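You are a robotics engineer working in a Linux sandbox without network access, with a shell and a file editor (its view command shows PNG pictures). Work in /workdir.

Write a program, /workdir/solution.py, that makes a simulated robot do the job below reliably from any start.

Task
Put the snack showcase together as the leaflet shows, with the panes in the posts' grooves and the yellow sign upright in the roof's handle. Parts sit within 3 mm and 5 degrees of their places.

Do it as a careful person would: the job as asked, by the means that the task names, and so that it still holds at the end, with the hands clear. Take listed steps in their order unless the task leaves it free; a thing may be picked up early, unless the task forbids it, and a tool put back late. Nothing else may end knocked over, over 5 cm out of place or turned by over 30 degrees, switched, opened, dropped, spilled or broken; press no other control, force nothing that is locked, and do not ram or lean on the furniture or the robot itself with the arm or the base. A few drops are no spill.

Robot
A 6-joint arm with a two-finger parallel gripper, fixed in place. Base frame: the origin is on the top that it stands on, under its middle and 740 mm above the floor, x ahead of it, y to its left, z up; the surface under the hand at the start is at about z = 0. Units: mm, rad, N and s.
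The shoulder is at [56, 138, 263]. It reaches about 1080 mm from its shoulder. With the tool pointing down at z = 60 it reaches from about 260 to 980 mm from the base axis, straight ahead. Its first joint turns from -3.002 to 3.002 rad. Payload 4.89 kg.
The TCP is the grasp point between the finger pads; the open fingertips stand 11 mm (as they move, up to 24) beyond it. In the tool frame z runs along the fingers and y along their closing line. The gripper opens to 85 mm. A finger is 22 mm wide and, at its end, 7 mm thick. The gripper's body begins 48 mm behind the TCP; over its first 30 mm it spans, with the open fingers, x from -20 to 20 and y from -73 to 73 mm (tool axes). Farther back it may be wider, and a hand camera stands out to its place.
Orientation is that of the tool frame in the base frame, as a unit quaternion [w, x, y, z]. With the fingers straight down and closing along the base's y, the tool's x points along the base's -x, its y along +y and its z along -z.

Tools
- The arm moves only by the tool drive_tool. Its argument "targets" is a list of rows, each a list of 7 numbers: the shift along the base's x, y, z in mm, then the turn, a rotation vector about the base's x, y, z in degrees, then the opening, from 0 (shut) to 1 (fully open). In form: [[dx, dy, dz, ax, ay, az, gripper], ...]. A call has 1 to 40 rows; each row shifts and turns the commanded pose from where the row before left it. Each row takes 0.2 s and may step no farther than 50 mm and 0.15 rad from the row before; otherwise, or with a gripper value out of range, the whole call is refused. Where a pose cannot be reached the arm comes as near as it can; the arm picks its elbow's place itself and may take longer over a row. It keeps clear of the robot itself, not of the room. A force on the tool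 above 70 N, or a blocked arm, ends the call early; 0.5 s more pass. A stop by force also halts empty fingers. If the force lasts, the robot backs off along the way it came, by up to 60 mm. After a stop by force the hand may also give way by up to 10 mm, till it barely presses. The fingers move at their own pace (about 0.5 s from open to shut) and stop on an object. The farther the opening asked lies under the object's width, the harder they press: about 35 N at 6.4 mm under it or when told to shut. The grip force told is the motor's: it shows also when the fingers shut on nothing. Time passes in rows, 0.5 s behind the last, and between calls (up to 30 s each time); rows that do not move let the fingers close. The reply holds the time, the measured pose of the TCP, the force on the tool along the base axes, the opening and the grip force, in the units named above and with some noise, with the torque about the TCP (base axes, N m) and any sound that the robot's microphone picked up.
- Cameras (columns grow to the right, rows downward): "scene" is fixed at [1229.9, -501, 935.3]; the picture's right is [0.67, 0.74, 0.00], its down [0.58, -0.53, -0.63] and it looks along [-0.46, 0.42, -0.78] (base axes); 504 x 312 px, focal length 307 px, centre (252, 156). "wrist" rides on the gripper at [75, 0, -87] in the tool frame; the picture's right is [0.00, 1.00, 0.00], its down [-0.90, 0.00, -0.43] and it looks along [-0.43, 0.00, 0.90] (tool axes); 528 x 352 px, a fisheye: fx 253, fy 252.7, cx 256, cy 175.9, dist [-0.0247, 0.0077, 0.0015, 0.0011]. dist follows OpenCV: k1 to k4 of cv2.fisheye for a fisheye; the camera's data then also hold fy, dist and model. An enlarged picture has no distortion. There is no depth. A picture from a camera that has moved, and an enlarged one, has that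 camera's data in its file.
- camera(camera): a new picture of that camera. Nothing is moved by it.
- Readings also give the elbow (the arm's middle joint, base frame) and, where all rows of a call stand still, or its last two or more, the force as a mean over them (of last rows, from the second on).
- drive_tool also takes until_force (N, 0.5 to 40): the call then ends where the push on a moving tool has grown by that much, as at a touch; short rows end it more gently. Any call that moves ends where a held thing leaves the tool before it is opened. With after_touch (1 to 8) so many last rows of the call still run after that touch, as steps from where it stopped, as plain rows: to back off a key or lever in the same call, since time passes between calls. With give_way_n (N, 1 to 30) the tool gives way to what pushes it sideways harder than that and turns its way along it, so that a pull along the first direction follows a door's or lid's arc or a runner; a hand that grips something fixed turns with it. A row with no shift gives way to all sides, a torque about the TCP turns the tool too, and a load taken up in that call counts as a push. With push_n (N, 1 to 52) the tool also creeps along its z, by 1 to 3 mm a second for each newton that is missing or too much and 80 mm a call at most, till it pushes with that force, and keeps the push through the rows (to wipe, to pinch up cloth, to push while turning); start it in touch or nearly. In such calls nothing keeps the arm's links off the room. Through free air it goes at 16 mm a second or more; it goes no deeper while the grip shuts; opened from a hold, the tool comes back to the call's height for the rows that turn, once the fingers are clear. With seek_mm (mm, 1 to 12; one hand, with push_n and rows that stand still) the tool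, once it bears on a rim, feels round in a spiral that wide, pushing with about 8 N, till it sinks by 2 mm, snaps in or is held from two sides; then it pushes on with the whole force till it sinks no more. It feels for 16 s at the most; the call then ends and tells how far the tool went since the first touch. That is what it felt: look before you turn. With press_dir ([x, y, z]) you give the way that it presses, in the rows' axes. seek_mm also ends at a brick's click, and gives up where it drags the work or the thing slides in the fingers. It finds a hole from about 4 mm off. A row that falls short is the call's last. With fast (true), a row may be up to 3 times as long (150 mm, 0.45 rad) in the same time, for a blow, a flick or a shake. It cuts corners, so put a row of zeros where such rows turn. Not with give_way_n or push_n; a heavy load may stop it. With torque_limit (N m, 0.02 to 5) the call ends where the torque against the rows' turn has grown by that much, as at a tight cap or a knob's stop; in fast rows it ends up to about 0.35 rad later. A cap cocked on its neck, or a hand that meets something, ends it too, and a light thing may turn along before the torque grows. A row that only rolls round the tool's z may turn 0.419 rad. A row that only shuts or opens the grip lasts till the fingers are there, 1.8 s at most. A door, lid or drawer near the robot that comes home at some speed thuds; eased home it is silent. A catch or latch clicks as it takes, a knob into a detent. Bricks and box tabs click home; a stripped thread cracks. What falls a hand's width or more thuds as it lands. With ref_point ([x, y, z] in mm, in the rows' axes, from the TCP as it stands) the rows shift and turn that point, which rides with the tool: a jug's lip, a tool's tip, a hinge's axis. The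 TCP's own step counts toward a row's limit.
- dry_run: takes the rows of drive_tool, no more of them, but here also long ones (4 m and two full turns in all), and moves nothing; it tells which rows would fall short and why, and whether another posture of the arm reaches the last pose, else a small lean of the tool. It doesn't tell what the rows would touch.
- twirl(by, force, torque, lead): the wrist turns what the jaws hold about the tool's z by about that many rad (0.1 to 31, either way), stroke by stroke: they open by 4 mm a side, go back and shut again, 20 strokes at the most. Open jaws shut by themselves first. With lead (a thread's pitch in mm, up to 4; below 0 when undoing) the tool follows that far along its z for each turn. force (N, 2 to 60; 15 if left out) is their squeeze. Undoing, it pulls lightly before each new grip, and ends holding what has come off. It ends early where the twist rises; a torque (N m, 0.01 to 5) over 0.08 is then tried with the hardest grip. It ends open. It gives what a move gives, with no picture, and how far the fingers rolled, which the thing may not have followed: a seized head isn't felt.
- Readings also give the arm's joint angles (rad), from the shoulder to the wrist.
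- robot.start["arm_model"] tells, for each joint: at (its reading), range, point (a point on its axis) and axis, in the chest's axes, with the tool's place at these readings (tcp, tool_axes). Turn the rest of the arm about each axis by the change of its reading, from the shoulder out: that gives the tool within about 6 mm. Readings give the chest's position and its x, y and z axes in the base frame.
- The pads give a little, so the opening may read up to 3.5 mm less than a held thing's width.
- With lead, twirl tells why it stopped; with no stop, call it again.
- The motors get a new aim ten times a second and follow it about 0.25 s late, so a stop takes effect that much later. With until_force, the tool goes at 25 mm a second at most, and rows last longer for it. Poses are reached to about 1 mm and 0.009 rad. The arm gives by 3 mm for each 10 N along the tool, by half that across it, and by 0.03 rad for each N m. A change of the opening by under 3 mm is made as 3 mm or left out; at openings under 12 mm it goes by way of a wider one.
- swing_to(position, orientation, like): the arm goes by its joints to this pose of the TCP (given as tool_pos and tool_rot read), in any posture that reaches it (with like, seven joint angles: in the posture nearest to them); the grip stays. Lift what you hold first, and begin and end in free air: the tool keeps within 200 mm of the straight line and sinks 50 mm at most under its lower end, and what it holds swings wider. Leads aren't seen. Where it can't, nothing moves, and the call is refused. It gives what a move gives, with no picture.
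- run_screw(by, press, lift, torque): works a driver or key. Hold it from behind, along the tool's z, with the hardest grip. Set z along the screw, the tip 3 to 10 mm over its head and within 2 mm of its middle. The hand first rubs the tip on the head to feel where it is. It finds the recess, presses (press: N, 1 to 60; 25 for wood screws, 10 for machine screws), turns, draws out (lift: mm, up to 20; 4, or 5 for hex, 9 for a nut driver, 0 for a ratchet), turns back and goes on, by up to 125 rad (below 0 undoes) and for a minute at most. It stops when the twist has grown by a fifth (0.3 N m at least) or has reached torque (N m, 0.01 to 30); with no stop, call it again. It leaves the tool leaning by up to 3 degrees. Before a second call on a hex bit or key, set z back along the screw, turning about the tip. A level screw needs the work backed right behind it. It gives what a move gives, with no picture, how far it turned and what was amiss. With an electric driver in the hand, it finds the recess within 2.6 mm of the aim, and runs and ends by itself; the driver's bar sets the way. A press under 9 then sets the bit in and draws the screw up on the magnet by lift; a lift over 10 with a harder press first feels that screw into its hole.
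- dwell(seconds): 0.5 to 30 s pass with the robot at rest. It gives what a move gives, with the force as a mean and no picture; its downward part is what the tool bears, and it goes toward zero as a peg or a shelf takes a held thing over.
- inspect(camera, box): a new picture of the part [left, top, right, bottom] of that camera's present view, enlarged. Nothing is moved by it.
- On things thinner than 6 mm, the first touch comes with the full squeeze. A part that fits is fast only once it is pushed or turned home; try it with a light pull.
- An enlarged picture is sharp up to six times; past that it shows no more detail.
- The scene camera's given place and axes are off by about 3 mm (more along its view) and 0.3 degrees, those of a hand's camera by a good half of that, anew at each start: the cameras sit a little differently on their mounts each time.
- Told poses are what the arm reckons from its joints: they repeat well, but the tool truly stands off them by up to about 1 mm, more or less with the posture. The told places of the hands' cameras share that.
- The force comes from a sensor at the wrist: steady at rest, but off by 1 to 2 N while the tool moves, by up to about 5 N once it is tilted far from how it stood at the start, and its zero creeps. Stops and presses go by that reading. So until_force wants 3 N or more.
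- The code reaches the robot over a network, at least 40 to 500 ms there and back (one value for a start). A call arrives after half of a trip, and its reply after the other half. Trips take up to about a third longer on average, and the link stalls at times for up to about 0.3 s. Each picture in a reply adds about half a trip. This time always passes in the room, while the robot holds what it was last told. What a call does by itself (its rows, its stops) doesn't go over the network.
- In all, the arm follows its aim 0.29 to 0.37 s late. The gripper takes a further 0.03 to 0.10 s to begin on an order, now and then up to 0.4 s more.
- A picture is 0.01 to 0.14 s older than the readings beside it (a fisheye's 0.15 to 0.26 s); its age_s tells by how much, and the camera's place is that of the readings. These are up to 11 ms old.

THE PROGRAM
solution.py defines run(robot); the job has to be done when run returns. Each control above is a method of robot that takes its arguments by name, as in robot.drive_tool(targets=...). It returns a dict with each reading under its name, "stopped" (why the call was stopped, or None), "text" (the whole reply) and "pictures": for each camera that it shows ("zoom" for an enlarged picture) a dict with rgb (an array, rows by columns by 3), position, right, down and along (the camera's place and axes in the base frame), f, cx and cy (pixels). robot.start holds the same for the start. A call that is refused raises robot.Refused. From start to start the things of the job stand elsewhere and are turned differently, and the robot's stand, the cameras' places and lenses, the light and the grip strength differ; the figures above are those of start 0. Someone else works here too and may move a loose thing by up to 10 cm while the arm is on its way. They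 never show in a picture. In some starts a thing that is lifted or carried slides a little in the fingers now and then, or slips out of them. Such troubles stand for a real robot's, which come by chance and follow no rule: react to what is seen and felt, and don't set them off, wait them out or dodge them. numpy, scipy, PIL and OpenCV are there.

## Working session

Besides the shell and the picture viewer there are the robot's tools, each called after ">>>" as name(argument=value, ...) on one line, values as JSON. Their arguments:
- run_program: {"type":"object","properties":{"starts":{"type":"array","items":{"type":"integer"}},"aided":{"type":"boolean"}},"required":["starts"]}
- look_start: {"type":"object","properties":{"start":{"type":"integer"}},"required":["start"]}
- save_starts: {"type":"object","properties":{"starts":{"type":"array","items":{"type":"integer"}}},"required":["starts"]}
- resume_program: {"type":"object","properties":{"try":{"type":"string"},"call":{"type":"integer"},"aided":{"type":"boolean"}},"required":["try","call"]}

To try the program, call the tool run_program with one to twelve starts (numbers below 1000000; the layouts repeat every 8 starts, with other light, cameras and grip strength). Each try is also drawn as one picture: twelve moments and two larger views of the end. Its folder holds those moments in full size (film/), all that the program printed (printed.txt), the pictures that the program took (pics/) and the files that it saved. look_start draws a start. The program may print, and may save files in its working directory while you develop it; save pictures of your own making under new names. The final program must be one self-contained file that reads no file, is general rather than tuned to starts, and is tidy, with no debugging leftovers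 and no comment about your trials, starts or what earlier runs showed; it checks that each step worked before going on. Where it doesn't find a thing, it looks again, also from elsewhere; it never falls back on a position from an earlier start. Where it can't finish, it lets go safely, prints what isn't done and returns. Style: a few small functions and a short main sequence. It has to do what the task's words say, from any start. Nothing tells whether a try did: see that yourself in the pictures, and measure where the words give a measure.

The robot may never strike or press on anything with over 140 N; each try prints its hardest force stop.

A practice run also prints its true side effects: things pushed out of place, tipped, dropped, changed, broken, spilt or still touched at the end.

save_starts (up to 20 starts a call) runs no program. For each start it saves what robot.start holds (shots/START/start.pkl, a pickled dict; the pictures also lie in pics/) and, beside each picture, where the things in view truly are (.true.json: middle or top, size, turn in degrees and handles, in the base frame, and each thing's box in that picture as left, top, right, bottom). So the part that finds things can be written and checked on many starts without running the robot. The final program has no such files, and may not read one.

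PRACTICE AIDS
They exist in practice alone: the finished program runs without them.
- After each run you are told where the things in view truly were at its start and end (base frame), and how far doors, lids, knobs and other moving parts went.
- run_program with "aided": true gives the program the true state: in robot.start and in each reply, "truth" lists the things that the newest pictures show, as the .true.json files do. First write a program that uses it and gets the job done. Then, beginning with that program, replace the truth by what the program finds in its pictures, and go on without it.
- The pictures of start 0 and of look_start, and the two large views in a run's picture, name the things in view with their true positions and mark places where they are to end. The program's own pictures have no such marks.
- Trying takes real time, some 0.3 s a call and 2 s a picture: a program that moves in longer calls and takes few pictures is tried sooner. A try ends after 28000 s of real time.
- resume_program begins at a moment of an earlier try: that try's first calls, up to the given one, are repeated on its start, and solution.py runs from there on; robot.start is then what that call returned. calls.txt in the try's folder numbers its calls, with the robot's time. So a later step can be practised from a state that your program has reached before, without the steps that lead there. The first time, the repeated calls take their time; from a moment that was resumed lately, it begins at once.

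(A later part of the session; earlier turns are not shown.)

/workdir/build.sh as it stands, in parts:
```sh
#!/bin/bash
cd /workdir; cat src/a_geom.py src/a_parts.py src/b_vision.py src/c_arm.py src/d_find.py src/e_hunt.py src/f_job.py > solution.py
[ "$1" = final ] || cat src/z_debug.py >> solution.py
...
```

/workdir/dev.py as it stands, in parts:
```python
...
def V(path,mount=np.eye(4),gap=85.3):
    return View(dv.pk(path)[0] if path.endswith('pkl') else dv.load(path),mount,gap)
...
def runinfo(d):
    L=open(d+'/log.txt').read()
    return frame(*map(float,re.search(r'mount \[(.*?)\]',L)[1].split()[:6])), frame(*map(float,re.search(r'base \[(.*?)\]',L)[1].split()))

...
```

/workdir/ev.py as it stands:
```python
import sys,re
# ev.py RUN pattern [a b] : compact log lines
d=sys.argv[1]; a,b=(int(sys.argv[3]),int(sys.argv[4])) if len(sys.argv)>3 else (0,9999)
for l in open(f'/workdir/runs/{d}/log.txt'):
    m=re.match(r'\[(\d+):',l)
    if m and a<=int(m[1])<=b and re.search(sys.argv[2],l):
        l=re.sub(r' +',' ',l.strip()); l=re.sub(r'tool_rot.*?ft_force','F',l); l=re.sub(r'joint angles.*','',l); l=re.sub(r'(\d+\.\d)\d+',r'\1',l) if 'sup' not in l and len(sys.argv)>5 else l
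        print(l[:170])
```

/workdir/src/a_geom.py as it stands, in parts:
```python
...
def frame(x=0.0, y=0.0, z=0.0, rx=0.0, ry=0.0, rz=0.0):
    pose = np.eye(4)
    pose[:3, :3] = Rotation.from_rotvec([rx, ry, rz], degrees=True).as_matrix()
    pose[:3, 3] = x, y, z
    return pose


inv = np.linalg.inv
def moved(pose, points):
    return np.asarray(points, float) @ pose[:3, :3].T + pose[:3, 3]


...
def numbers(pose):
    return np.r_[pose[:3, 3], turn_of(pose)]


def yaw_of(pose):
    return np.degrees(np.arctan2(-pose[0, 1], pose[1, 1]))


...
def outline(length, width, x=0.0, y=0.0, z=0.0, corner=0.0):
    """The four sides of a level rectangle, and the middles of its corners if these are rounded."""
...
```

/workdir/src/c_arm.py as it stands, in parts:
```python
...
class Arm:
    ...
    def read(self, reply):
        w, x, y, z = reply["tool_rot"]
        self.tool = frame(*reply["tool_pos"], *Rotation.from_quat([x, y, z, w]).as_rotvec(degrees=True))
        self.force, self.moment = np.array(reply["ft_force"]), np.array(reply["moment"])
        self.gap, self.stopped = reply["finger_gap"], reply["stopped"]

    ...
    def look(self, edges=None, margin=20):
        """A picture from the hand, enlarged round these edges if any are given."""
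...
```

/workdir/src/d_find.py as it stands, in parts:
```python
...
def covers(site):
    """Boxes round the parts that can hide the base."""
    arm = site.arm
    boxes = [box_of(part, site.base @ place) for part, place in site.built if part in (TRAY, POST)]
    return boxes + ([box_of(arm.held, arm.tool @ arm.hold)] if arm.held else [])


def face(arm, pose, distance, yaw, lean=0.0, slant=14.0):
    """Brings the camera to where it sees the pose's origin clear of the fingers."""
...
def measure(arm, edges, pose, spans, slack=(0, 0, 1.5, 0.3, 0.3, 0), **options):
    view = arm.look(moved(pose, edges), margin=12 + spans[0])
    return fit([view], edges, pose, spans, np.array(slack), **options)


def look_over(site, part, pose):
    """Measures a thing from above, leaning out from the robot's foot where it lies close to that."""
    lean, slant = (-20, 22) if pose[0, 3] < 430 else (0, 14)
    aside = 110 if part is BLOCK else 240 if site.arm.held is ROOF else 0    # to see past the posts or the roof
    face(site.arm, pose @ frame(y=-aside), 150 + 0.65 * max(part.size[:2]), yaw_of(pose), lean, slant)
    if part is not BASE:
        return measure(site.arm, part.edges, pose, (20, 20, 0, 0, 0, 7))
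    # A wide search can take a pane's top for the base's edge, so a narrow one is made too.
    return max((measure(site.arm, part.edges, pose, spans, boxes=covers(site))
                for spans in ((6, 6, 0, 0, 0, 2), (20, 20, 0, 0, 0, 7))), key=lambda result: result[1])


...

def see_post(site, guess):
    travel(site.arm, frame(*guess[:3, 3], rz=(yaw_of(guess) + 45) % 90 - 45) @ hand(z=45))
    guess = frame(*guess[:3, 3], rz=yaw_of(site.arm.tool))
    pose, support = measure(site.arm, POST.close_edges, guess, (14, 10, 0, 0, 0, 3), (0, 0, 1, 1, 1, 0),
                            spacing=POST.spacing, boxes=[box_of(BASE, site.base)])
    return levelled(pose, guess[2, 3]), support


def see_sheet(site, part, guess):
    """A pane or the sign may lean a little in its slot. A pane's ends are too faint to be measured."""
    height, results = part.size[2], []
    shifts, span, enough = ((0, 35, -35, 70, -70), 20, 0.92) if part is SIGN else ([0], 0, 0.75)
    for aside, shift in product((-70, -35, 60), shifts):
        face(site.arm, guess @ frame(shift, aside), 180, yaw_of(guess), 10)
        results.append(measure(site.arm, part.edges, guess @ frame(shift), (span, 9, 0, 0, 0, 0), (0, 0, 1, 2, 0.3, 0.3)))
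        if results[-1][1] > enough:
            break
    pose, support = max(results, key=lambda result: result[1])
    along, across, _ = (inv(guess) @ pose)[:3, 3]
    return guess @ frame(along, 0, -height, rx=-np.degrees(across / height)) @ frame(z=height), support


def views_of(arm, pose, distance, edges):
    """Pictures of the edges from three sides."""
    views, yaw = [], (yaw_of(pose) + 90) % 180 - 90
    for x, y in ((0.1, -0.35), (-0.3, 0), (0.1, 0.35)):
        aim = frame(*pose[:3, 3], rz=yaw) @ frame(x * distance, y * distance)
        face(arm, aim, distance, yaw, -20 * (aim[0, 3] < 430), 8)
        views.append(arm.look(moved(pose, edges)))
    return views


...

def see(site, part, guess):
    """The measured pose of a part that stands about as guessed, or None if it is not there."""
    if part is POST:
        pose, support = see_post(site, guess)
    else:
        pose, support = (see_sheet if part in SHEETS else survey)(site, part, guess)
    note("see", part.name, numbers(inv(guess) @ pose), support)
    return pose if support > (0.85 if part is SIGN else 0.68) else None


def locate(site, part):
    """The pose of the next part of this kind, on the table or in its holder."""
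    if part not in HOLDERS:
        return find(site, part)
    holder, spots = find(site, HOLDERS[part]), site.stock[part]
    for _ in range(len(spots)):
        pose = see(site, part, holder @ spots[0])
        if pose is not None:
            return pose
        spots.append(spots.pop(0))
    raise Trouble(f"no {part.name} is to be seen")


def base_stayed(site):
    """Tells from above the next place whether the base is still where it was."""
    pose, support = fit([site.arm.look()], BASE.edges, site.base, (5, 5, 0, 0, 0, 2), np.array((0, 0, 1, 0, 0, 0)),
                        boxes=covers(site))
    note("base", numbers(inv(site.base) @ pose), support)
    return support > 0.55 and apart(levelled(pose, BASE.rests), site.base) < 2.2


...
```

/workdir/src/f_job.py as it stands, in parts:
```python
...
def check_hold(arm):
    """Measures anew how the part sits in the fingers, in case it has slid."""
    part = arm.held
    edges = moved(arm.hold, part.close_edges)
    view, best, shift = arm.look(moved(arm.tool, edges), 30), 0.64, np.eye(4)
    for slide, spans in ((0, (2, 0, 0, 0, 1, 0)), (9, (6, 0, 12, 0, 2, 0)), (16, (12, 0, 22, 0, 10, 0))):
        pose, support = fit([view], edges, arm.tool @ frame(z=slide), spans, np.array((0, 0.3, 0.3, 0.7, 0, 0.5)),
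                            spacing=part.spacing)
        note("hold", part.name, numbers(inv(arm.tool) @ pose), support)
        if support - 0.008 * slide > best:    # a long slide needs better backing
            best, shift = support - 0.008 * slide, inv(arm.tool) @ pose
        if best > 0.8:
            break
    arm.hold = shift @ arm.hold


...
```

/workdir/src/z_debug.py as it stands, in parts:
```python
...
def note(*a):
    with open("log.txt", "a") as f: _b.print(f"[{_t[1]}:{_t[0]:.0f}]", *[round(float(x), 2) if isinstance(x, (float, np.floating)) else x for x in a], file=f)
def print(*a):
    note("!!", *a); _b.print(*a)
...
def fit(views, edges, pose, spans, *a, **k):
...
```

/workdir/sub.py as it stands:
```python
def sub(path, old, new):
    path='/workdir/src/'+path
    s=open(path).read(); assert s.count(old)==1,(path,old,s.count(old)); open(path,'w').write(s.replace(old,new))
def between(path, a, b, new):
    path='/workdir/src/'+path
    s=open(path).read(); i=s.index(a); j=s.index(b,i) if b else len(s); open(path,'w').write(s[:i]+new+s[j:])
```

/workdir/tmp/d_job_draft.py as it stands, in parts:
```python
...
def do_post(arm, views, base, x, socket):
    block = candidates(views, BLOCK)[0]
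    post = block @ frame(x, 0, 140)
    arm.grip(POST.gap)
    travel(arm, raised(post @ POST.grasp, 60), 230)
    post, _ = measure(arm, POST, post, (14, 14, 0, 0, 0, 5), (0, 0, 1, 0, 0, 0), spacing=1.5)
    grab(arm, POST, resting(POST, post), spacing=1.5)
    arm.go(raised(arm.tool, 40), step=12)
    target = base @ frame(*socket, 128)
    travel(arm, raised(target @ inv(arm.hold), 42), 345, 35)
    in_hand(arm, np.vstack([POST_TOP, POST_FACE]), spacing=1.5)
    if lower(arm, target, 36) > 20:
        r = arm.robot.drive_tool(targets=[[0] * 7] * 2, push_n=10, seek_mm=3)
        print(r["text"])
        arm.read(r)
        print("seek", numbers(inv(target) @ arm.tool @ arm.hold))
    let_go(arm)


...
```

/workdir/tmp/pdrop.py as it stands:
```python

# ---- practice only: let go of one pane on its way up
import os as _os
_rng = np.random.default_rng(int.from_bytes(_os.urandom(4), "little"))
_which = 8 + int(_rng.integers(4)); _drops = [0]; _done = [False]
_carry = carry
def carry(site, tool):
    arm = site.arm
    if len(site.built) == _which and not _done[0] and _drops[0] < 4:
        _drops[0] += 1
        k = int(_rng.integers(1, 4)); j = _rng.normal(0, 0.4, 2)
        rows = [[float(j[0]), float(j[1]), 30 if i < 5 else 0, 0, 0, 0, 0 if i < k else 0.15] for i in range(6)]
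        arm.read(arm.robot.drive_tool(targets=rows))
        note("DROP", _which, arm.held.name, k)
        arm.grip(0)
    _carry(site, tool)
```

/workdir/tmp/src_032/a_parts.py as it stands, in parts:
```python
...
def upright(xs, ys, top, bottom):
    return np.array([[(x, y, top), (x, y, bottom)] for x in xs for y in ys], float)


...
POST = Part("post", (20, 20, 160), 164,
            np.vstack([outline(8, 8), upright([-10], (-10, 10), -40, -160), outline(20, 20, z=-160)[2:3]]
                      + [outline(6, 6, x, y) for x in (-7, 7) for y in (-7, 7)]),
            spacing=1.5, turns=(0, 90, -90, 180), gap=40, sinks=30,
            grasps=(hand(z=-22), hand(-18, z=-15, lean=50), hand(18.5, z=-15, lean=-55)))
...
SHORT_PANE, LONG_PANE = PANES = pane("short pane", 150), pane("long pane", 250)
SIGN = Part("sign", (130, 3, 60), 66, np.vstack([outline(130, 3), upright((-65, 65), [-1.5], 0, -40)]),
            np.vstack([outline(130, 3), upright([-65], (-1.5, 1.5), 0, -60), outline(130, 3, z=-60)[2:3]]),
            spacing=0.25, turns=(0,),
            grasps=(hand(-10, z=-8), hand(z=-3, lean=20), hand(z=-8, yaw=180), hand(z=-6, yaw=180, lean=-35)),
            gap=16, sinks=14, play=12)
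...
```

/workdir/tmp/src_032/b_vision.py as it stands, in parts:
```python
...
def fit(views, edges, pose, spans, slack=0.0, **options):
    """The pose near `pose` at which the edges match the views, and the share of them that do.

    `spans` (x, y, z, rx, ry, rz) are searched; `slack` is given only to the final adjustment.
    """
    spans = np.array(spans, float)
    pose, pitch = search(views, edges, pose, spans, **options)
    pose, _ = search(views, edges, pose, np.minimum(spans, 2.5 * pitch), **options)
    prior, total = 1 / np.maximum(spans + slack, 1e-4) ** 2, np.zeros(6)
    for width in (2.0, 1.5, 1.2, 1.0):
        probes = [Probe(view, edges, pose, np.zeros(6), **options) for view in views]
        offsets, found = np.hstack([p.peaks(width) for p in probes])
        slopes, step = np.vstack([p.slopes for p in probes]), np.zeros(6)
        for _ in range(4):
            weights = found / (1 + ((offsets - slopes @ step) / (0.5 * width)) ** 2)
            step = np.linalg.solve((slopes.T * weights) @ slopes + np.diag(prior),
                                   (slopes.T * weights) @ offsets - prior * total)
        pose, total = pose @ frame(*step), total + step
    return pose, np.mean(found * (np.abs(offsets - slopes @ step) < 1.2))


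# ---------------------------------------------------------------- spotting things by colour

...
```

>>> resume_program(try="046_start69", call=559, aided=true)

```text
start 69: the program ran to its end; ended at 1117 s after 94 calls; force stops 0; side effects: none; picture: runs/049_start69/film.png
truly, at the start (base frame, mm): showcase base middle [605.0, -151.0, 29.0], turned 4.0 degrees; water pan middle [283.0, -17.0, 14.0], turned 0.0 degrees; snack tray middle [822.0, -222.0, 10.0], turned -9.0 degrees; snack tray middle [926.0, -222.0, 10.0], turned 1.0 degrees; snack tray middle [1054.0, -192.0, 10.0], turned -1.0 degrees; corner post middle [450.0, 43.0, 84.0], turned -12.0 degrees; corner post middle [508.0, 30.0, 84.0], turned -12.0 degrees; corner post middle [567.0, 18.0, 84.0], turned -12.0 degrees; corner post middle [626.0, 6.0, 84.0], turned -12.0 degrees; short pane middle [937.0, -17.0, 70.0], turned 14.0 degrees; short pane middle [929.0, 15.0, 70.0], turned 14.0 degrees; long pane middle [921.0, 47.0, 70.0], turned 14.0 degrees; long pane middle [914.0, 79.0, 70.0], turned 14.0 degrees; showcase roof middle [243.0, -205.0, 20.0], turned 4.0 degrees; snack sign middle [945.0, -51.0, 36.0], turned 14.0 degrees; post block middle [538.0, 24.0, 12.0], turned -12.0 degrees
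truly, at the end (base frame, mm): showcase base middle [624.0, -151.0, 29.0], turned 4.0 degrees; snack tray middle [624.0, -150.0, 62.0], turned 4.0 degrees; snack tray middle [546.0, -156.0, 62.0], turned 4.0 degrees; snack tray middle [703.0, -144.0, 62.0], turned 4.0 degrees; corner post middle [748.0, -61.0, 102.0], turned 4.0 degrees; corner post middle [500.0, -241.0, 102.0], turned 4.0 degrees; corner post middle [761.0, -222.0, 102.0], turned 4.0 degrees; short pane middle [754.0, -140.0, 116.0], turned 95.0 degrees; long pane middle [618.0, -71.0, 116.0], turned 4.0 degrees; long pane middle [631.0, -232.0, 116.0], turned 4.0 degrees; showcase roof middle [619.0, -143.0, 201.0], turned -43.0 degrees; snack sign middle [982.0, -44.0, 36.0], turned 14.0 degrees; pane stand middle [930.0, 14.0, 13.0], turned 14.0 degrees
```

```bash
cd /workdir && python3 ev.py 049_start69 'yellow|SIGN|see|n=6'
```

```text
[8:1024] fit2 n=6 [941.49 -55.49 65.95] 13.94 d [-5.64 -5.78 -0.05 1.09 -0.08 0.15] sup 0.74
[11:1026] fit3 n=6 [978.31 -46.54 66.02] 13.77 d [-2.75 -5.87 0.02 3.69 0.04 -0.02] sup 0.84
[14:1030] fit4 n=6 [914.6 -62.06 66.06] 13.9 d [ 1.68 -5.76 0.06 0.6 -0.03 0.12] sup 0.53
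[17:1034] fit5 n=6 [1013.16 -38. 66.1 ] 13.75 d [-1.87 -5.87 0.1 0.49 0.01 -0.03] sup 0.57
[20:1036] fit6 n=6 [870.01 -76.3 66.03] 13.86 d [-10.02 -8.96 0.03 -0.73 -0.03 0.07] sup 0.37
[23:1039] fit7 n=6 [941.58 -55.46 65.97] 13.88 d [-5.55 -5.78 -0.03 3.73 -0.05 0.09] sup 0.88
[26:1042] fit8 n=6 [998.13 -41.79 66.1 ] 13.73 d [17.63 -5.97 0.1 4.61 0.01 -0.06] sup 0.82
[29:1045] fit9 n=6 [902.86 -64.92 66.01] 14.0 d [-10.41 -5.74 0.01 3.49 -0.01 0.21] sup 0.53
[32:1049] fit10 n=6 [991.4 -43.22 65.99] 13.74 d [-24.25 -5.76 -0.01 3.01 -0. -0.05] sup 0.88
[35:1052] fit11 n=6 [871.1 -72.67 65.85] 13.91 d [-8.1 -5.69 -0.15 1.63 -0.05 0.13] sup 0.53
[38:1056] fit12 n=6 [941.7 -55.63 65.75] 13.74 d [-5.47 -5.97 -0.25 -0.98 0.03 -0.05] sup 0.72
[41:1058] fit13 n=6 [983.35 -45.56 65.45] 13.75 d [ 2.38 -6.11 -0.55 1.52 -0.1 -0.04] sup 0.88
[44:1061] fit14 n=6 [929.58 -45.76 65.94] 13.59 d [20.1 6.51 -0.06 0.94 -0.04 -0.2 ] sup 0.72
[47:1065] fit15 n=6 [1017.18 -37.19 65.89] 13.77 d [ 2.23 -6.05 -0.11 1.21 -0.04 -0.01] sup 0.65
[50:1068] fit16 n=6 [871.23 -59.96 66.01] 13.49 d [-4.94 6.62 0.01 -1.6 -0.04 -0.3 ] sup 0.43
[50:1068] see sign [-5.55 -5.77 -0.28 5.52 -0. -0. ] 0.88
[50:1068] SIGN 0 [940.89 -52.65 35.86 5.49 0.66 13.78]
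[56:1075] fit18 n=6 [971.55 -47.99 66.06] 13.76 d [-4.53 -5.51 0.06 1.79 0.03 -0.02] sup 0.75
[59:1079] fit19 n=6 [1010.02 -38.75 66.11] 13.75 d [ 0.03 -5.7 0.11 0.26 0.01 -0.04] sup 0.60
[61:1081] fit20 n=6 [940.26 -55.64 65.91] 13.86 d [-1.75 -5.48 -0.09 0.56 -0.1 0.07] sup 0.68
[64:1085] fit21 n=6 [1035.21 -32.52 65.97] 13.68 d [-9.01 -5.65 -0.03 1.03 0.04 -0.1 ] sup 0.50
[67:1088] fit22 n=6 [927.97 -62.44 66.26] 13.71 d [19.7 -9.15 0.26 0.41 -0.01 -0.08] sup 0.53
[70:1091] fit23 n=6 [961.46 -50.19 66.08] 13.73 d [-14.86 -5.23 0.08 5.02 0.02 -0.05] sup 0.94
[70:1091] see sign [-14.86 -5.23 -0.23 5. 0. 0. ] 0.94
[70:1091] SIGN 30 [960.83 -47.64 35.89 4.97 0.6 13.78]
[76:1098] fit25 n=6 [896.03 -71.41 65.98] 14.03 d [ -8.31 -10.37 -0.02 -0.34 -0.06 0.25] sup 0.47
[79:1101] fit26 n=6 [940.44 -55.65 65.95] 13.93 d [ 3.58 -5.64 -0.05 0.72 -0.05 0.15] sup 0.69
[82:1104] fit27 n=6 [849.76 -81.19 65.61] 13.76 d [-20.58 -8.84 -0.39 1.57 0.05 -0.02] sup 0.29
[85:1108] fit28 n=6 [969.01 -48.6 66.07] 13.75 d [-2. -5.59 0.07 1. 0.02 -0.03] sup 0.74
[88:1111] fit29 n=6 [830.09 -85.87 65.78] 13.74 d [-5.8 -8.7 -0.22 0.22 0.09 -0.04] sup 0.37
[91:1114] fit30 n=6 [888.52 -68.54 66. ] 13.97 d [-14.92 -5.79 0. 3.53 -0. 0.19] sup 0.50
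[94:1117] fit31 n=6 [941.03 -55.61 66.06] 13.87 d [ 4.16 -5.73 0.06 3.93 0.04 0.09] sup 0.93
[94:1117] see sign [39.16 -5.73 -0.27 5.48 -0. -0. ] 0.93
[94:1117] SIGN -45 [940.35 -52.82 35.86 5.45 0.66 13.77]
```

```bash
cd /workdir && cat > tmp/s1.py <<'E'
exec(open('dev.py').read())
mount=runinfo('runs/029_start69')[0]
foot=frame(929.5,16.4,26,rz=13.78)@frame(0,-66,-20)
fs=sorted(glob.glob('runs/049_start69/pics/*_zoom.png'))[-31:]
def model(kind,side):
    top=outline(130,3,z=60)
    ups=upright((-65,65),[side*1.5],60,20)
    if kind==0: return np.vstack([top,ups])
    if kind==1: return np.vstack([top,ups,upright((-65,65),[side*1.5],60,40),upright((-65,65),[side*1.5],40,20)])
    if kind==2: return np.vstack([top,upright((-65,65),(-1.5,1.5),60,20)])
for k in (1,2,4,6,7,9,11,12,14):
    v=V(fs[k],mount); c=moved(inv(foot),v.camera[:3,3]); out=[]
    for kind,sp in ((0,5),(0,1.7),(1,2.5),(2,2.5)):
        p,s=fit([v],model(kind,np.sign(c[1])),foot,(60,0.5,0,7,0,0),np.array((0,.5,1,0,.3,.3)),spacing=sp)
        n=numbers(inv(foot)@p); out.append(f'{n[0]:6.1f} {n[3]:4.1f} {s:.2f}')
    print(k,c.round(0),' | '.join(out))
print(moved(inv(foot),(982,-44,36)))
E
python3 tmp/s1.py
```

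```text
1 [-71. -73. 317.]   -5.5  6.7 0.74 |   -5.5  6.7 0.79 |   -5.5  6.7 0.80 |   -5.5  6.9 0.73
2 [-66. -62. 317.]   -5.0  5.0 0.79 |   -5.1  5.1 0.84 |   -5.2  6.1 0.81 |   -5.2  4.6 0.80
4 [-64. -51. 317.]   -8.8  6.1 0.87 |   -8.7  6.0 0.85 |   -9.1  6.0 0.83 |  -21.2  7.6 0.73
6 [-71. -38. 317.]   -2.8  6.2 0.88 |   -5.3  6.4 0.94 |   -5.3  6.5 0.95 |   -5.3  6.3 0.93
7 [-55. -31. 317.]    2.7  5.4 0.96 |   -2.0  5.5 0.80 |   -2.0  5.5 0.79 |   -2.4  5.1 0.95
9 [-52. -22. 317.]  -37.6  5.6 0.72 |  -37.8  3.9 0.94 |   34.2  3.4 0.81 |    3.8  4.4 0.73
11 [-72.  56. 317.]   -5.6  6.3 0.69 |   -5.6  7.2 0.77 |   -5.7  7.4 0.76 |   -5.6  6.0 0.72
12 [-37.  58. 317.]   -4.2  6.7 0.67 |   -4.2  6.2 0.70 |   -4.3  6.4 0.68 |   -4.3  6.4 0.62
14 [-29.  64. 318.]    2.7  6.5 0.84 |   -4.1  5.9 0.81 |   -4.0  5.7 0.78 |   -1.6  7.2 0.68
[36.6  -5.17 30.  ]
```

```bash
cd /workdir && cat > tmp/s1.py <<'E'
exec(open('dev.py').read())
mount=runinfo('runs/029_start69')[0]
foot=frame(929.5,16.4,26,rz=13.78)@frame(0,-66,-20)
fs=sorted(glob.glob('runs/049_start69/pics/*_zoom.png'))[-31:]
for ks in ((2,7,12),(2,12),(1,6,11)):
  vs=[V(fs[k],mount) for k in ks]; t0=time.time()
  for name,ed,sp in (('foot',moved(frame(z=60),SIGN.edges),(8,0.5,0,7,0,0)),('top',SIGN.edges,(8,9,0,0,0,0))):
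    out=[]
    for a in range(-60,61,15):
        g=foot@frame(a,0,60*(name=='top'))
        p,s=fit(vs,ed,g,sp,np.array((0,.5,1,1,.3,.3)))
        n=numbers(inv(foot)@p); out.append(f'{n[0]:4.0f} {s:.2f}')
    print(ks,name,' | '.join(out), round(time.time()-t0,1))
E
python3 tmp/s1.py
```

```text
(2, 7, 12) foot  -58 0.54 |  -51 0.60 |  -39 0.62 |  -15 0.67 |   -5 0.73 |    6 0.67 |   37 0.92 |   37 0.92 |   53 0.74 2.2
(2, 7, 12) top  -68 0.43 |  -50 0.52 |  -37 0.57 |  -25 0.65 |   -5 0.65 |    8 0.62 |   24 0.71 |   37 0.85 |   50 0.67 4.1
(2, 12) foot  -57 0.53 |  -39 0.66 |  -30 0.69 |   -9 0.74 |   -5 0.73 |    8 0.68 |   37 0.92 |   37 0.93 |   68 0.63 1.2
(2, 12) top  -57 0.57 |  -49 0.64 |  -33 0.72 |  -25 0.69 |   -5 0.73 |   16 0.68 |   28 0.71 |   37 0.78 |   55 0.64 2.8
(1, 6, 11) foot  -60 0.51 |  -50 0.54 |  -29 0.53 |  -14 0.62 |   -5 0.76 |   13 0.77 |   37 0.93 |   37 0.92 |   53 0.83 2.9
(1, 6, 11) top  -70 0.42 |  -54 0.47 |  -32 0.54 |  -14 0.57 |   -5 0.75 |   10 0.63 |   22 0.70 |   37 0.78 |   57 0.74 4.9
```

```bash
cd /workdir && python3 - <<'E'
from sub import *
between('d_find.py','def see_sheet','def views_of','''def see_pane(site, part, guess):
    """A pane may lean a little in its slot. Its ends are too faint to be measured."""
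    height = part.size[2]
    for aside in (-70, -35, 60):
        face(site.arm, guess @ frame(y=aside), 180, yaw_of(guess), 10)
        pose, support = measure(site.arm, part.edges, guess, (0, 9, 0, 0, 0, 0), (0, 0, 1, 2, 0.3, 0.3))
        if support > 0.75:
            break
    across = (inv(guess) @ pose)[1, 3]
    return guess @ frame(z=-height, rx=-np.degrees(across / height)) @ frame(z=height), support


def see_sign(site, part, guess):
    """The sign may lean in its slot and be shifted along it. One view alone can take the slot for its top."""
    top, views = frame(z=part.size[2]), []
    for aside in (-70, 60):
        face(site.arm, guess @ frame(y=aside), 200, yaw_of(guess), 10)
        views.append(site.arm.look(moved(guess, outline(230, 30))))
    foot, support = best_fit(fit(views, moved(top, part.edges), guess @ inv(top) @ frame(along), (8, 0.5, 0, 7, 0, 0),
                                 (0, 0.5, 1, 1, 0.3, 0.3)) for along in range(-60, 61, 15))
    return foot @ top, support


''')
between('d_find.py','def see(site','def locate','''def see(site, part, guess):
    """The measured pose of a part that stands about as guessed, or None if it is not there."""
    way = {POST: see_post, SHORT_PANE: see_pane, LONG_PANE: see_pane, SIGN: see_sign}.get(part, survey)
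    pose, support = way(site, part, guess)
    note("see", part.name, numbers(inv(guess) @ pose), support)
    return pose if support > (0.8 if part is SIGN else 0.68) else None


''')
sub('d_find.py','def see_post(site, guess):','def see_post(site, part, guess):')
sub('d_find.py','''    pose, support = measure(site.arm, POST.close_edges, guess, (14, 10, 0, 0, 0, 3), (0, 0, 1, 1, 1, 0),
                            spacing=POST.spacing,''','''    pose, support = measure(site.arm, part.close_edges, guess, (14, 10, 0, 0, 0, 3), (0, 0, 1, 1, 1, 0),
                            spacing=part.spacing,''')
sub('d_find.py','''    return max((measure(site.arm, part.edges, pose, spans, boxes=covers(site))
                for spans in ((6, 6, 0, 0, 0, 2), (20, 20, 0, 0, 0, 7))), key=lambda result: result[1])
''','''    return best_fit(measure(site.arm, part.edges, pose, spans, boxes=covers(site))
                    for spans in ((6, 6, 0, 0, 0, 2), (20, 20, 0, 0, 0, 7)))
''')
sub('b_vision.py','''# ---------------------------------------------------------------- spotting things by colour''','''def best_fit(fits):
    return max(fits, key=lambda result: result[1])


# ---------------------------------------------------------------- spotting things by colour''')
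sub('b_vision.py','''    spans = np.array(spans, float)
''','''    spans, slack = np.array(spans, float), np.array(slack)
''')
sub('d_find.py','spans, np.array(slack), **options)','spans, slack, **options)')
sub('d_find.py','np.array((0, 0, 1, 0, 0, 0)),','(0, 0, 1, 0, 0, 0),')
sub('f_job.py','np.array((0, 0.3, 0.3, 0.7, 0, 0.5)),','(0, 0.3, 0.3, 0.7, 0, 0.5),')
E
./build.sh dev tmp/pdrop.py; cat tmp/x1.py | head -30
```

```text
DROPS = {POST: 3}
_dropped.add((POST, 5))
def debug_plan(site): return PLAN[5:8]
_wh = whereabouts
_first = [1]
def whereabouts(site, part, target):
    if _first: _first.pop(); site.origin = site.seen[BLOCK] @ frame(30, 0, 140); site.arm.left_at = site.arm.tool; site.stock[POST].pop(0)
    return _wh(site, part, target)
```

>>> run_program(starts=[0,1,2,3,4,5,6,7], aided=true)

```text
start 0: the program ran to its end; ended at 1707 s after 918 calls; force stops 0; side effects: none; picture: runs/050_start0/film.png
truly, at the start (base frame, mm): showcase base middle [602.0, -119.0, 29.0], turned -2.0 degrees; water pan middle [397.0, 60.0, 14.0], turned 1.0 degrees; snack tray middle [831.0, -202.0, 10.0], turned 0.0 degrees; snack tray middle [925.0, -163.0, 10.0], turned 3.0 degrees; snack tray middle [1075.0, -170.0, 10.0], turned -12.0 degrees; corner post middle [606.0, 34.0, 84.0], turned -1.0 degrees; corner post middle [666.0, 33.0, 84.0], turned -1.0 degrees; corner post middle [726.0, 31.0, 84.0], turned -1.0 degrees; corner post middle [786.0, 30.0, 84.0], turned -1.0 degrees; short pane middle [939.0, 37.0, 70.0], turned -26.0 degrees; short pane middle [953.0, 67.0, 70.0], turned -26.0 degrees; long pane middle [968.0, 96.0, 70.0], turned -26.0 degrees; long pane middle [982.0, 126.0, 70.0], turned -26.0 degrees; showcase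 roof middle [271.0, -141.0, 20.0], turned -6.0 degrees; snack sign middle [923.0, 6.0, 36.0], turned -26.0 degrees; post block middle [696.0, 32.0, 12.0], turned -1.0 degrees
truly, at the end (base frame, mm): showcase base middle [602.0, -119.0, 29.0], turned -2.0 degrees; water pan middle [603.0, -119.0, 36.0], turned -2.0 degrees; snack tray middle [602.0, -119.0, 62.0], turned -2.0 degrees; snack tray middle [524.0, -116.0, 62.0], turned -2.0 degrees; snack tray middle [682.0, -122.0, 62.0], turned -2.0 degrees; corner post middle [475.0, -34.0, 102.0], turned -2.0 degrees; corner post middle [735.0, -45.0, 102.0], turned -2.0 degrees; corner post middle [469.0, -194.0, 102.0], turned -2.0 degrees; corner post middle [729.0, -204.0, 102.0], turned -2.0 degrees; short pane middle [472.0, -114.0, 116.0], turned 88.0 degrees; short pane middle [733.0, -124.0, 116.0], turned 88.0 degrees; long pane middle [606.0, -39.0, 116.0], turned -2.0 degrees; long pane middle [930.0, -134.0, 2.0], turned 0.0 degrees; showcase roof middle [271.0, -141.0, 20.0], turned -6.0 degrees; snack sign middle [922.0, 5.0, 36.0], turned -26.0 degrees; post block middle [696.0, 32.0, 12.0], turned -1.0 degrees
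long pane: it slipped out of the fingers
long pane: it slipped out of the fingers
long pane: the hand cannot get at it
long pane: the hand cannot get at it
long pane: the hand cannot get at it
long pane: the hand cannot get at it
long pane: the hand cannot get at it
long pane: the hand cannot get at it
long pane: the hand cannot get at it
long pane: the hand cannot get at it
long pane: the hand cannot get at it
long pane: the hand cannot get at it
long pane: the hand cannot get at it
long pane: the hand cannot get at it
the long pane does not go in; not done: long pane, roof, sign

start 1: the program ran to its end; ended at 738 s after 399 calls; force stops 0; side effects: none; picture: runs/050_start1/film.png
truly, at the start (base frame, mm): showcase base middle [599.0, -116.0, 29.0], turned 2.0 degrees; water pan middle [268.0, -2.0, 14.0], turned 15.0 degrees; snack tray middle [811.0, -232.0, 10.0], turned 6.0 degrees; snack tray middle [917.0, -243.0, 10.0], turned -5.0 degrees; snack tray middle [1079.0, -191.0, 10.0], turned 19.0 degrees; corner post middle [475.0, 49.0, 84.0], turned 1.0 degrees; corner post middle [535.0, 50.0, 84.0], turned 1.0 degrees; corner post middle [595.0, 51.0, 84.0], turned 1.0 degrees; corner post middle [655.0, 53.0, 84.0], turned 1.0 degrees; short pane middle [890.0, -72.0, 70.0], turned -3.0 degrees; short pane middle [892.0, -39.0, 70.0], turned -3.0 degrees; long pane middle [894.0, -6.0, 70.0], turned -3.0 degrees; long pane middle [896.0, 27.0, 70.0], turned -3.0 degrees; showcase roof middle [261.0, -189.0, 20.0], turned 2.0 degrees; snack sign middle [888.0, -107.0, 36.0], turned -3.0 degrees; leaflet middle [376.0, 244.0, 133.0], turned -2.0 degrees
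truly, at the end (base frame, mm): showcase base middle [599.0, -116.0, 29.0], turned 2.0 degrees; water pan middle [599.0, -116.0, 36.0], turned 2.0 degrees; snack tray middle [600.0, -115.0, 62.0], turned 1.0 degrees; snack tray middle [521.0, -118.0, 62.0], turned 1.0 degrees; snack tray middle [679.0, -113.0, 62.0], turned 1.0 degrees; corner post middle [467.0, -39.0, 102.0], turned 1.0 degrees; corner post middle [727.0, -32.0, 102.0], turned 2.0 degrees; corner post middle [472.0, -199.0, 102.0], turned 2.0 degrees; corner post middle [732.0, -192.0, 102.0], turned 2.0 degrees; short pane middle [891.0, -71.0, 70.0], turned -3.0 degrees; short pane middle [892.0, -39.0, 70.0], turned -3.0 degrees; long pane middle [894.0, -6.0, 70.0], turned -3.0 degrees; long pane middle [896.0, 27.0, 70.0], turned -3.0 degrees; showcase roof middle [261.0, -189.0, 20.0], turned 2.0 degrees; snack sign middle [888.0, -107.0, 36.0], turned -3.0 degrees
water pan: it is no longer where it was
short pane: it slipped out of the fingers
short pane: no short pane is to be seen
no short pane is to be seen; not done: short pane, short pane, long pane, long pane, roof, sign

start 2: the program ran to its end; ended at 1921 s after 1093 calls; force stops 0; side effects: none; picture: runs/050_start2/film.png
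truly, at the start (base frame, mm): showcase base middle [600.0, -129.0, 29.0], turned 9.0 degrees; water pan middle [262.0, -13.0, 14.0], turned 1.0 degrees; snack tray middle [827.0, -242.0, 10.0], turned 0.0 degrees; snack tray middle [931.0, -235.0, 10.0], turned 1.0 degrees; snack tray middle [1066.0, -224.0, 10.0], turned -11.0 degrees; corner post middle [541.0, 53.0, 84.0], turned -4.0 degrees; corner post middle [601.0, 49.0, 84.0], turned -4.0 degrees; corner post middle [661.0, 45.0, 84.0], turned -4.0 degrees; corner post middle [721.0, 42.0, 84.0], turned -4.0 degrees; short pane middle [958.0, -55.0, 70.0], turned -9.0 degrees; short pane middle [963.0, -22.0, 70.0], turned -9.0 degrees; long pane middle [968.0, 11.0, 70.0], turned -9.0 degrees; long pane middle [973.0, 43.0, 70.0], turned -9.0 degrees; showcase roof middle [271.0, -184.0, 20.0], turned 2.0 degrees; snack sign middle [953.0, -89.0, 36.0], turned -9.0 degrees; leaflet middle [318.0, 222.0, 133.0], turned -6.0 degrees
truly, at the end (base frame, mm): showcase base middle [600.0, -129.0, 29.0], turned 9.0 degrees; water pan middle [599.0, -128.0, 36.0], turned 9.0 degrees; snack tray middle [600.0, -129.0, 62.0], turned 9.0 degrees; snack tray middle [522.0, -142.0, 62.0], turned 9.0 degrees; snack tray middle [679.0, -116.0, 62.0], turned 9.0 degrees; corner post middle [459.0, -71.0, 102.0], turned 9.0 degrees; corner post middle [716.0, -30.0, 102.0], turned 9.0 degrees; corner post middle [484.0, -229.0, 102.0], turned 9.0 degrees; corner post middle [741.0, -187.0, 102.0], turned 9.0 degrees; short pane middle [472.0, -150.0, 116.0], turned 99.0 degrees; short pane middle [728.0, -108.0, 116.0], turned 99.0 degrees; long pane middle [588.0, -51.0, 116.0], turned 9.0 degrees; long pane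 middle [937.0, -305.0, 2.0], turned 0.0 degrees; showcase roof middle [271.0, -184.0, 20.0], turned 2.0 degrees; snack sign middle [954.0, -88.0, 36.0], turned -8.0 degrees; post block middle [631.0, 48.0, 12.0], turned -4.0 degrees
tray: it slipped out of the fingers
tray: it is no longer where it was
tray: the fingers met something
long pane: it slipped out of the fingers
long pane: it slipped out of the fingers
long pane: the hand cannot get at it
long pane: the hand cannot get at it
long pane: the hand cannot get at it
long pane: the hand cannot get at it
long pane: the hand cannot get at it
long pane: the hand cannot get at it
long pane: the hand cannot get at it
long pane: the hand cannot get at it
long pane: the hand cannot get at it
long pane: the hand cannot get at it
long pane: the hand cannot get at it
long pane: the hand cannot get at it
the long pane does not go in; not done: long pane, roof, sign

start 3: the program ran to its end; ended at 1776 s after 903 calls; force stops 0; side effects: none; picture: runs/050_start3/film.png
truly, at the start (base frame, mm): showcase base middle [613.0, -68.0, 29.0], turned 0.0 degrees; water pan middle [319.0, 50.0, 14.0], turned 6.0 degrees; snack tray middle [816.0, -170.0, 10.0], turned 1.0 degrees; snack tray middle [916.0, -184.0, 10.0], turned -4.0 degrees; snack tray middle [1031.0, -201.0, 10.0], turned -8.0 degrees; corner post middle [578.0, 91.0, 84.0], turned 1.0 degrees; corner post middle [638.0, 93.0, 84.0], turned 1.0 degrees; corner post middle [698.0, 94.0, 84.0], turned 1.0 degrees; corner post middle [758.0, 95.0, 84.0], turned 1.0 degrees; short pane middle [943.0, 21.0, 70.0], turned -31.0 degrees; short pane middle [959.0, 49.0, 70.0], turned -31.0 degrees; long pane middle [976.0, 78.0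, 70.0], turned -31.0 degrees; long pane middle [993.0, 106.0, 70.0], turned -31.0 degrees; showcase roof middle [254.0, -162.0, 20.0], turned 0.0 degrees; snack sign middle [925.0, -9.0, 36.0], turned -31.0 degrees; post block middle [668.0, 93.0, 12.0], turned 1.0 degrees
truly, at the end (base frame, mm): showcase base middle [613.0, -68.0, 29.0], turned 0.0 degrees; water pan middle [613.0, -68.0, 36.0], turned 0.0 degrees; snack tray middle [613.0, -68.0, 62.0], turned -1.0 degrees; snack tray middle [534.0, -67.0, 62.0], turned -1.0 degrees; snack tray middle [690.0, -69.0, 62.0], turned 180.0 degrees; corner post middle [483.0, 13.0, 102.0], turned -1.0 degrees; corner post middle [743.0, 11.0, 102.0], turned 0.0 degrees; corner post middle [482.0, -147.0, 102.0], turned 0.0 degrees; corner post middle [742.0, -148.0, 102.0], turned 0.0 degrees; short pane middle [482.0, -66.0, 116.0], turned 90.0 degrees; short pane middle [743.0, -69.0, 116.0], turned 90.0 degrees; long pane middle [613.0, 12.0, 116.0], turned 0.0 degrees; long pane middle [913.0, -226.0, 2.0], turned -65.0 degrees; showcase roof middle [254.0, -162.0, 20.0], turned 0.0 degrees; snack sign middle [924.0, -10.0, 36.0], turned -31.0 degrees
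long pane: it slipped out of the fingers
long pane: it slipped out of the fingers
long pane: the hand cannot get at it
long pane: the hand cannot get at it
long pane: the hand cannot get at it
long pane: the hand cannot get at it
long pane: the hand cannot get at it
long pane: the hand cannot get at it
long pane: the hand cannot get at it
long pane: the hand cannot get at it
long pane: the hand cannot get at it
long pane: the hand cannot get at it
long pane: the hand cannot get at it
long pane: the hand cannot get at it
the long pane does not go in; not done: long pane, roof, sign

start 4: the program ran to its end; ended at 1855 s after 922 calls; force stops 0; side effects: none; picture: runs/050_start4/film.png
truly, at the start (base frame, mm): showcase base middle [592.0, -176.0, 29.0], turned -9.0 degrees; water pan middle [298.0, -34.0, 14.0], turned -6.0 degrees; snack tray middle [816.0, -262.0, 10.0], turned -5.0 degrees; snack tray middle [915.0, -306.0, 10.0], turned 1.0 degrees; snack tray middle [1040.0, -283.0, 10.0], turned 22.0 degrees; corner post middle [576.0, 28.0, 84.0], turned -3.0 degrees; corner post middle [636.0, 25.0, 84.0], turned -3.0 degrees; corner post middle [696.0, 21.0, 84.0], turned -3.0 degrees; corner post middle [756.0, 18.0, 84.0], turned -3.0 degrees; short pane middle [917.0, -45.0, 70.0], turned -19.0 degrees; short pane middle [927.0, -14.0, 70.0], turned -19.0 degrees; long pane middle [938.0, 18.0, 70.0], turned -19.0 degrees; long pane middle [948.0, 49.0, 70.0], turned -19.0 degrees; showcase roof middle [254.0, -238.0, 20.0], turned 6.0 degrees; snack sign middle [906.0, -78.0, 36.0], turned -19.0 degrees; post block middle [666.0, 23.0, 12.0], turned -3.0 degrees
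truly, at the end (base frame, mm): showcase base middle [592.0, -176.0, 29.0], turned -9.0 degrees; water pan middle [592.0, -176.0, 36.0], turned -9.0 degrees; snack tray middle [592.0, -176.0, 62.0], turned -9.0 degrees; snack tray middle [514.0, -163.0, 62.0], turned -9.0 degrees; snack tray middle [671.0, -188.0, 62.0], turned -9.0 degrees; corner post middle [476.0, -77.0, 102.0], turned -9.0 degrees; corner post middle [733.0, -117.0, 102.0], turned -9.0 degrees; corner post middle [452.0, -236.0, 102.0], turned -9.0 degrees; corner post middle [709.0, -275.0, 102.0], turned -9.0 degrees; short pane middle [464.0, -156.0, 116.0], turned 81.0 degrees; short pane middle [721.0, -196.0, 116.0], turned 81.0 degrees; long pane middle [606.0, -97.0, 116.0], turned -9.0 degrees; long pane middle [917.0, -327.0, 2.0], turned 0.0 degrees; showcase roof middle [254.0, -238.0, 20.0], turned 6.0 degrees; snack sign middle [907.0, -79.0, 36.0], turned -18.0 degrees; post block middle [666.0, 23.0, 12.0], turned -3.0 degrees
long pane: it slipped out of the fingers
long pane: it slipped out of the fingers
long pane: the hand cannot get at it
long pane: the hand cannot get at it
long pane: the hand cannot get at it
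long pane: the hand cannot get at it
long pane: the hand cannot get at it
long pane: the hand cannot get at it
long pane: the hand cannot get at it
long pane: the hand cannot get at it
long pane: the hand cannot get at it
long pane: the hand cannot get at it
long pane: the hand cannot get at it
long pane: the hand cannot get at it
the long pane does not go in; not done: long pane, roof, sign

start 5: the program ran to its end; ended at 1553 s after 827 calls; force stops 0; side effects: none; picture: runs/050_start5/film.png
truly, at the start (base frame, mm): showcase base middle [605.0, -151.0, 29.0], turned 4.0 degrees; water pan middle [283.0, -17.0, 14.0], turned 0.0 degrees; snack tray middle [822.0, -222.0, 10.0], turned -9.0 degrees; snack tray middle [926.0, -222.0, 10.0], turned 1.0 degrees; snack tray middle [1054.0, -192.0, 10.0], turned -1.0 degrees; corner post middle [450.0, 43.0, 84.0], turned -12.0 degrees; corner post middle [508.0, 30.0, 84.0], turned -12.0 degrees; corner post middle [567.0, 18.0, 84.0], turned -12.0 degrees; corner post middle [626.0, 6.0, 84.0], turned -12.0 degrees; short pane middle [937.0, -17.0, 70.0], turned 14.0 degrees; short pane middle [929.0, 15.0, 70.0], turned 14.0 degrees; long pane middle [921.0, 47.0, 70.0], turned 14.0 degrees; long pane middle [914.0, 79.0, 70.0], turned 14.0 degrees; showcase roof middle [243.0, -205.0, 20.0], turned 4.0 degrees; snack sign middle [945.0, -51.0, 36.0], turned 14.0 degrees
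truly, at the end (base frame, mm): showcase base middle [605.0, -151.0, 29.0], turned 4.0 degrees; water pan middle [607.0, -151.0, 36.0], turned 4.0 degrees; snack tray middle [606.0, -151.0, 62.0], turned 4.0 degrees; snack tray middle [528.0, -157.0, 62.0], turned 4.0 degrees; snack tray middle [685.0, -146.0, 62.0], turned 4.0 degrees; corner post middle [470.0, -81.0, 102.0], turned 4.0 degrees; corner post middle [729.0, -62.0, 102.0], turned 4.0 degrees; corner post middle [482.0, -240.0, 102.0], turned 4.0 degrees; corner post middle [741.0, -221.0, 102.0], turned 4.0 degrees; short pane middle [924.0, -287.0, 2.0], turned 0.0 degrees; short pane middle [930.0, 13.0, 70.0], turned 14.0 degrees; long pane middle [921.0, 47.0, 70.0], turned 14.0 degrees; long pane middle [914.0, 79.0, 70.0], turned 14.0 degrees; showcase roof middle [243.0, -205.0, 20.0], turned 4.0 degrees; snack sign middle [945.0, -51.0, 36.0], turned 14.0 degrees; post block middle [538.0, 24.0, 12.0], turned -12.0 degrees
short pane: it slipped out of the fingers
short pane: it slipped out of the fingers
short pane: the hand cannot get at it
short pane: the hand cannot get at it
short pane: the hand cannot get at it
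short pane: the hand cannot get at it
short pane: the hand cannot get at it
short pane: the hand cannot get at it
short pane: the hand cannot get at it
short pane: the hand cannot get at it
short pane: the hand cannot get at it
short pane: the hand cannot get at it
short pane: the hand cannot get at it
short pane: the hand cannot get at it
the short pane does not go in; not done: short pane, short pane, long pane, long pane, roof, sign

start 6: the program ran to its end; ended at 930 s after 476 calls; force stops 0; side effects: none; picture: runs/050_start6/film.png
truly, at the start (base frame, mm): showcase base middle [604.0, -165.0, 29.0], turned 4.0 degrees; water pan middle [295.0, -12.0, 14.0], turned 19.0 degrees; snack tray middle [819.0, -289.0, 10.0], turned 6.0 degrees; snack tray middle [927.0, -295.0, 10.0], turned -6.0 degrees; snack tray middle [1055.0, -252.0, 10.0], turned -13.0 degrees; corner post middle [446.0, -16.0, 84.0], turned 7.0 degrees; corner post middle [506.0, -9.0, 84.0], turned 7.0 degrees; corner post middle [565.0, -2.0, 84.0], turned 7.0 degrees; corner post middle [625.0, 5.0, 84.0], turned 7.0 degrees; short pane middle [860.0, -37.0, 70.0], turned -25.0 degrees; short pane middle [874.0, -7.0, 70.0], turned -25.0 degrees; long pane middle [888.0, 23.0, 70.0], turned -25.0 degrees; long pane middle [901.0, 53.0, 70.0], turned -25.0 degrees; showcase roof middle [283.0, -220.0, 20.0], turned 0.0 degrees; snack sign middle [846.0, -69.0, 36.0], turned -25.0 degrees
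truly, at the end (base frame, mm): showcase base middle [604.0, -165.0, 29.0], turned 4.0 degrees; water pan middle [604.0, -165.0, 36.0], turned 4.0 degrees; snack tray middle [605.0, -165.0, 62.0], turned 4.0 degrees; snack tray middle [525.0, -172.0, 62.0], turned 4.0 degrees; snack tray middle [683.0, -159.0, 62.0], turned 4.0 degrees; corner post middle [469.0, -95.0, 102.0], turned 4.0 degrees; corner post middle [728.0, -76.0, 102.0], turned 4.0 degrees; corner post middle [481.0, -254.0, 102.0], turned 4.0 degrees; corner post middle [740.0, -235.0, 102.0], turned 4.0 degrees; short pane middle [858.0, -41.0, 70.0], turned -24.0 degrees; short pane middle [875.0, -6.0, 69.0], turned -24.0 degrees; long pane middle [888.0, 23.0, 70.0], turned -24.0 degrees; long pane middle [901.0, 53.0, 70.0], turned -24.0 degrees; showcase roof middle [283.0, -220.0, 20.0], turned 0.0 degrees; snack sign middle [846.0, -69.0, 36.0], turned -24.0 degrees; post block middle [535.0, -6.0, 12.0], turned 7.0 degrees
tray: it slipped out of the fingers
short pane: it slipped out of the fingers
short pane: no short pane is to be seen
no short pane is to be seen; not done: short pane, short pane, long pane, long pane, roof, sign

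start 7: the program ran to its end; ended at 2044 s after 908 calls; force stops 0; side effects: none; picture: runs/050_start7/film.png
truly, at the start (base frame, mm): showcase base middle [596.0, -165.0, 29.0], turned -9.0 degrees; water pan middle [247.0, -17.0, 14.0], turned -21.0 degrees; snack tray middle [822.0, -174.0, 10.0], turned -2.0 degrees; snack tray middle [920.0, -222.0, 10.0], turned 6.0 degrees; snack tray middle [1079.0, -201.0, 10.0], turned 12.0 degrees; corner post middle [522.0, 20.0, 84.0], turned 8.0 degrees; corner post middle [582.0, 28.0, 84.0], turned 8.0 degrees; corner post middle [641.0, 36.0, 84.0], turned 8.0 degrees; corner post middle [701.0, 45.0, 84.0], turned 8.0 degrees; short pane middle [913.0, 29.0, 70.0], turned 35.0 degrees; short pane middle [894.0, 56.0, 70.0], turned 35.0 degrees; long pane middle [875.0, 83.0, 70.0], turned 35.0 degrees; long pane middle [856.0, 110.0, 70.0], turned 35.0 degrees; showcase roof middle [266.0, -212.0, 20.0], turned 1.0 degrees; snack sign middle [933.0, 0.0, 36.0], turned 35.0 degrees; post block middle [611.0, 32.0, 12.0], turned 8.0 degrees
truly, at the end (base frame, mm): showcase base middle [596.0, -165.0, 29.0], turned -9.0 degrees; water pan middle [595.0, -165.0, 36.0], turned -9.0 degrees; snack tray middle [596.0, -165.0, 62.0], turned -10.0 degrees; snack tray middle [518.0, -153.0, 62.0], turned -10.0 degrees; snack tray middle [674.0, -179.0, 62.0], turned -9.0 degrees; corner post middle [480.0, -65.0, 102.0], turned -9.0 degrees; corner post middle [737.0, -107.0, 102.0], turned -9.0 degrees; corner post middle [454.0, -223.0, 102.0], turned -8.0 degrees; corner post middle [711.0, -264.0, 102.0], turned -10.0 degrees; short pane middle [467.0, -143.0, 116.0], turned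 81.0 degrees; short pane middle [724.0, -185.0, 116.0], turned 81.0 degrees; long pane middle [609.0, -86.0, 116.0], turned -9.0 degrees; long pane middle [926.0, -237.0, 2.0], turned 0.0 degrees; showcase roof middle [266.0, -212.0, 20.0], turned 1.0 degrees; snack sign middle [937.0, 3.0, 36.0], turned 35.0 degrees; post block middle [611.0, 33.0, 12.0], turned 8.0 degrees
long pane: it slipped out of the fingers
long pane: it slipped out of the fingers
long pane: the hand cannot get at it
long pane: the hand cannot get at it
long pane: the hand cannot get at it
long pane: the hand cannot get at it
long pane: the hand cannot get at it
long pane: the hand cannot get at it
long pane: the hand cannot get at it
long pane: the hand cannot get at it
long pane: the hand cannot get at it
long pane: the hand cannot get at it
long pane: the hand cannot get at it
long pane: the hand cannot get at it
the long pane does not go in; not done: long pane, roof, sign
```

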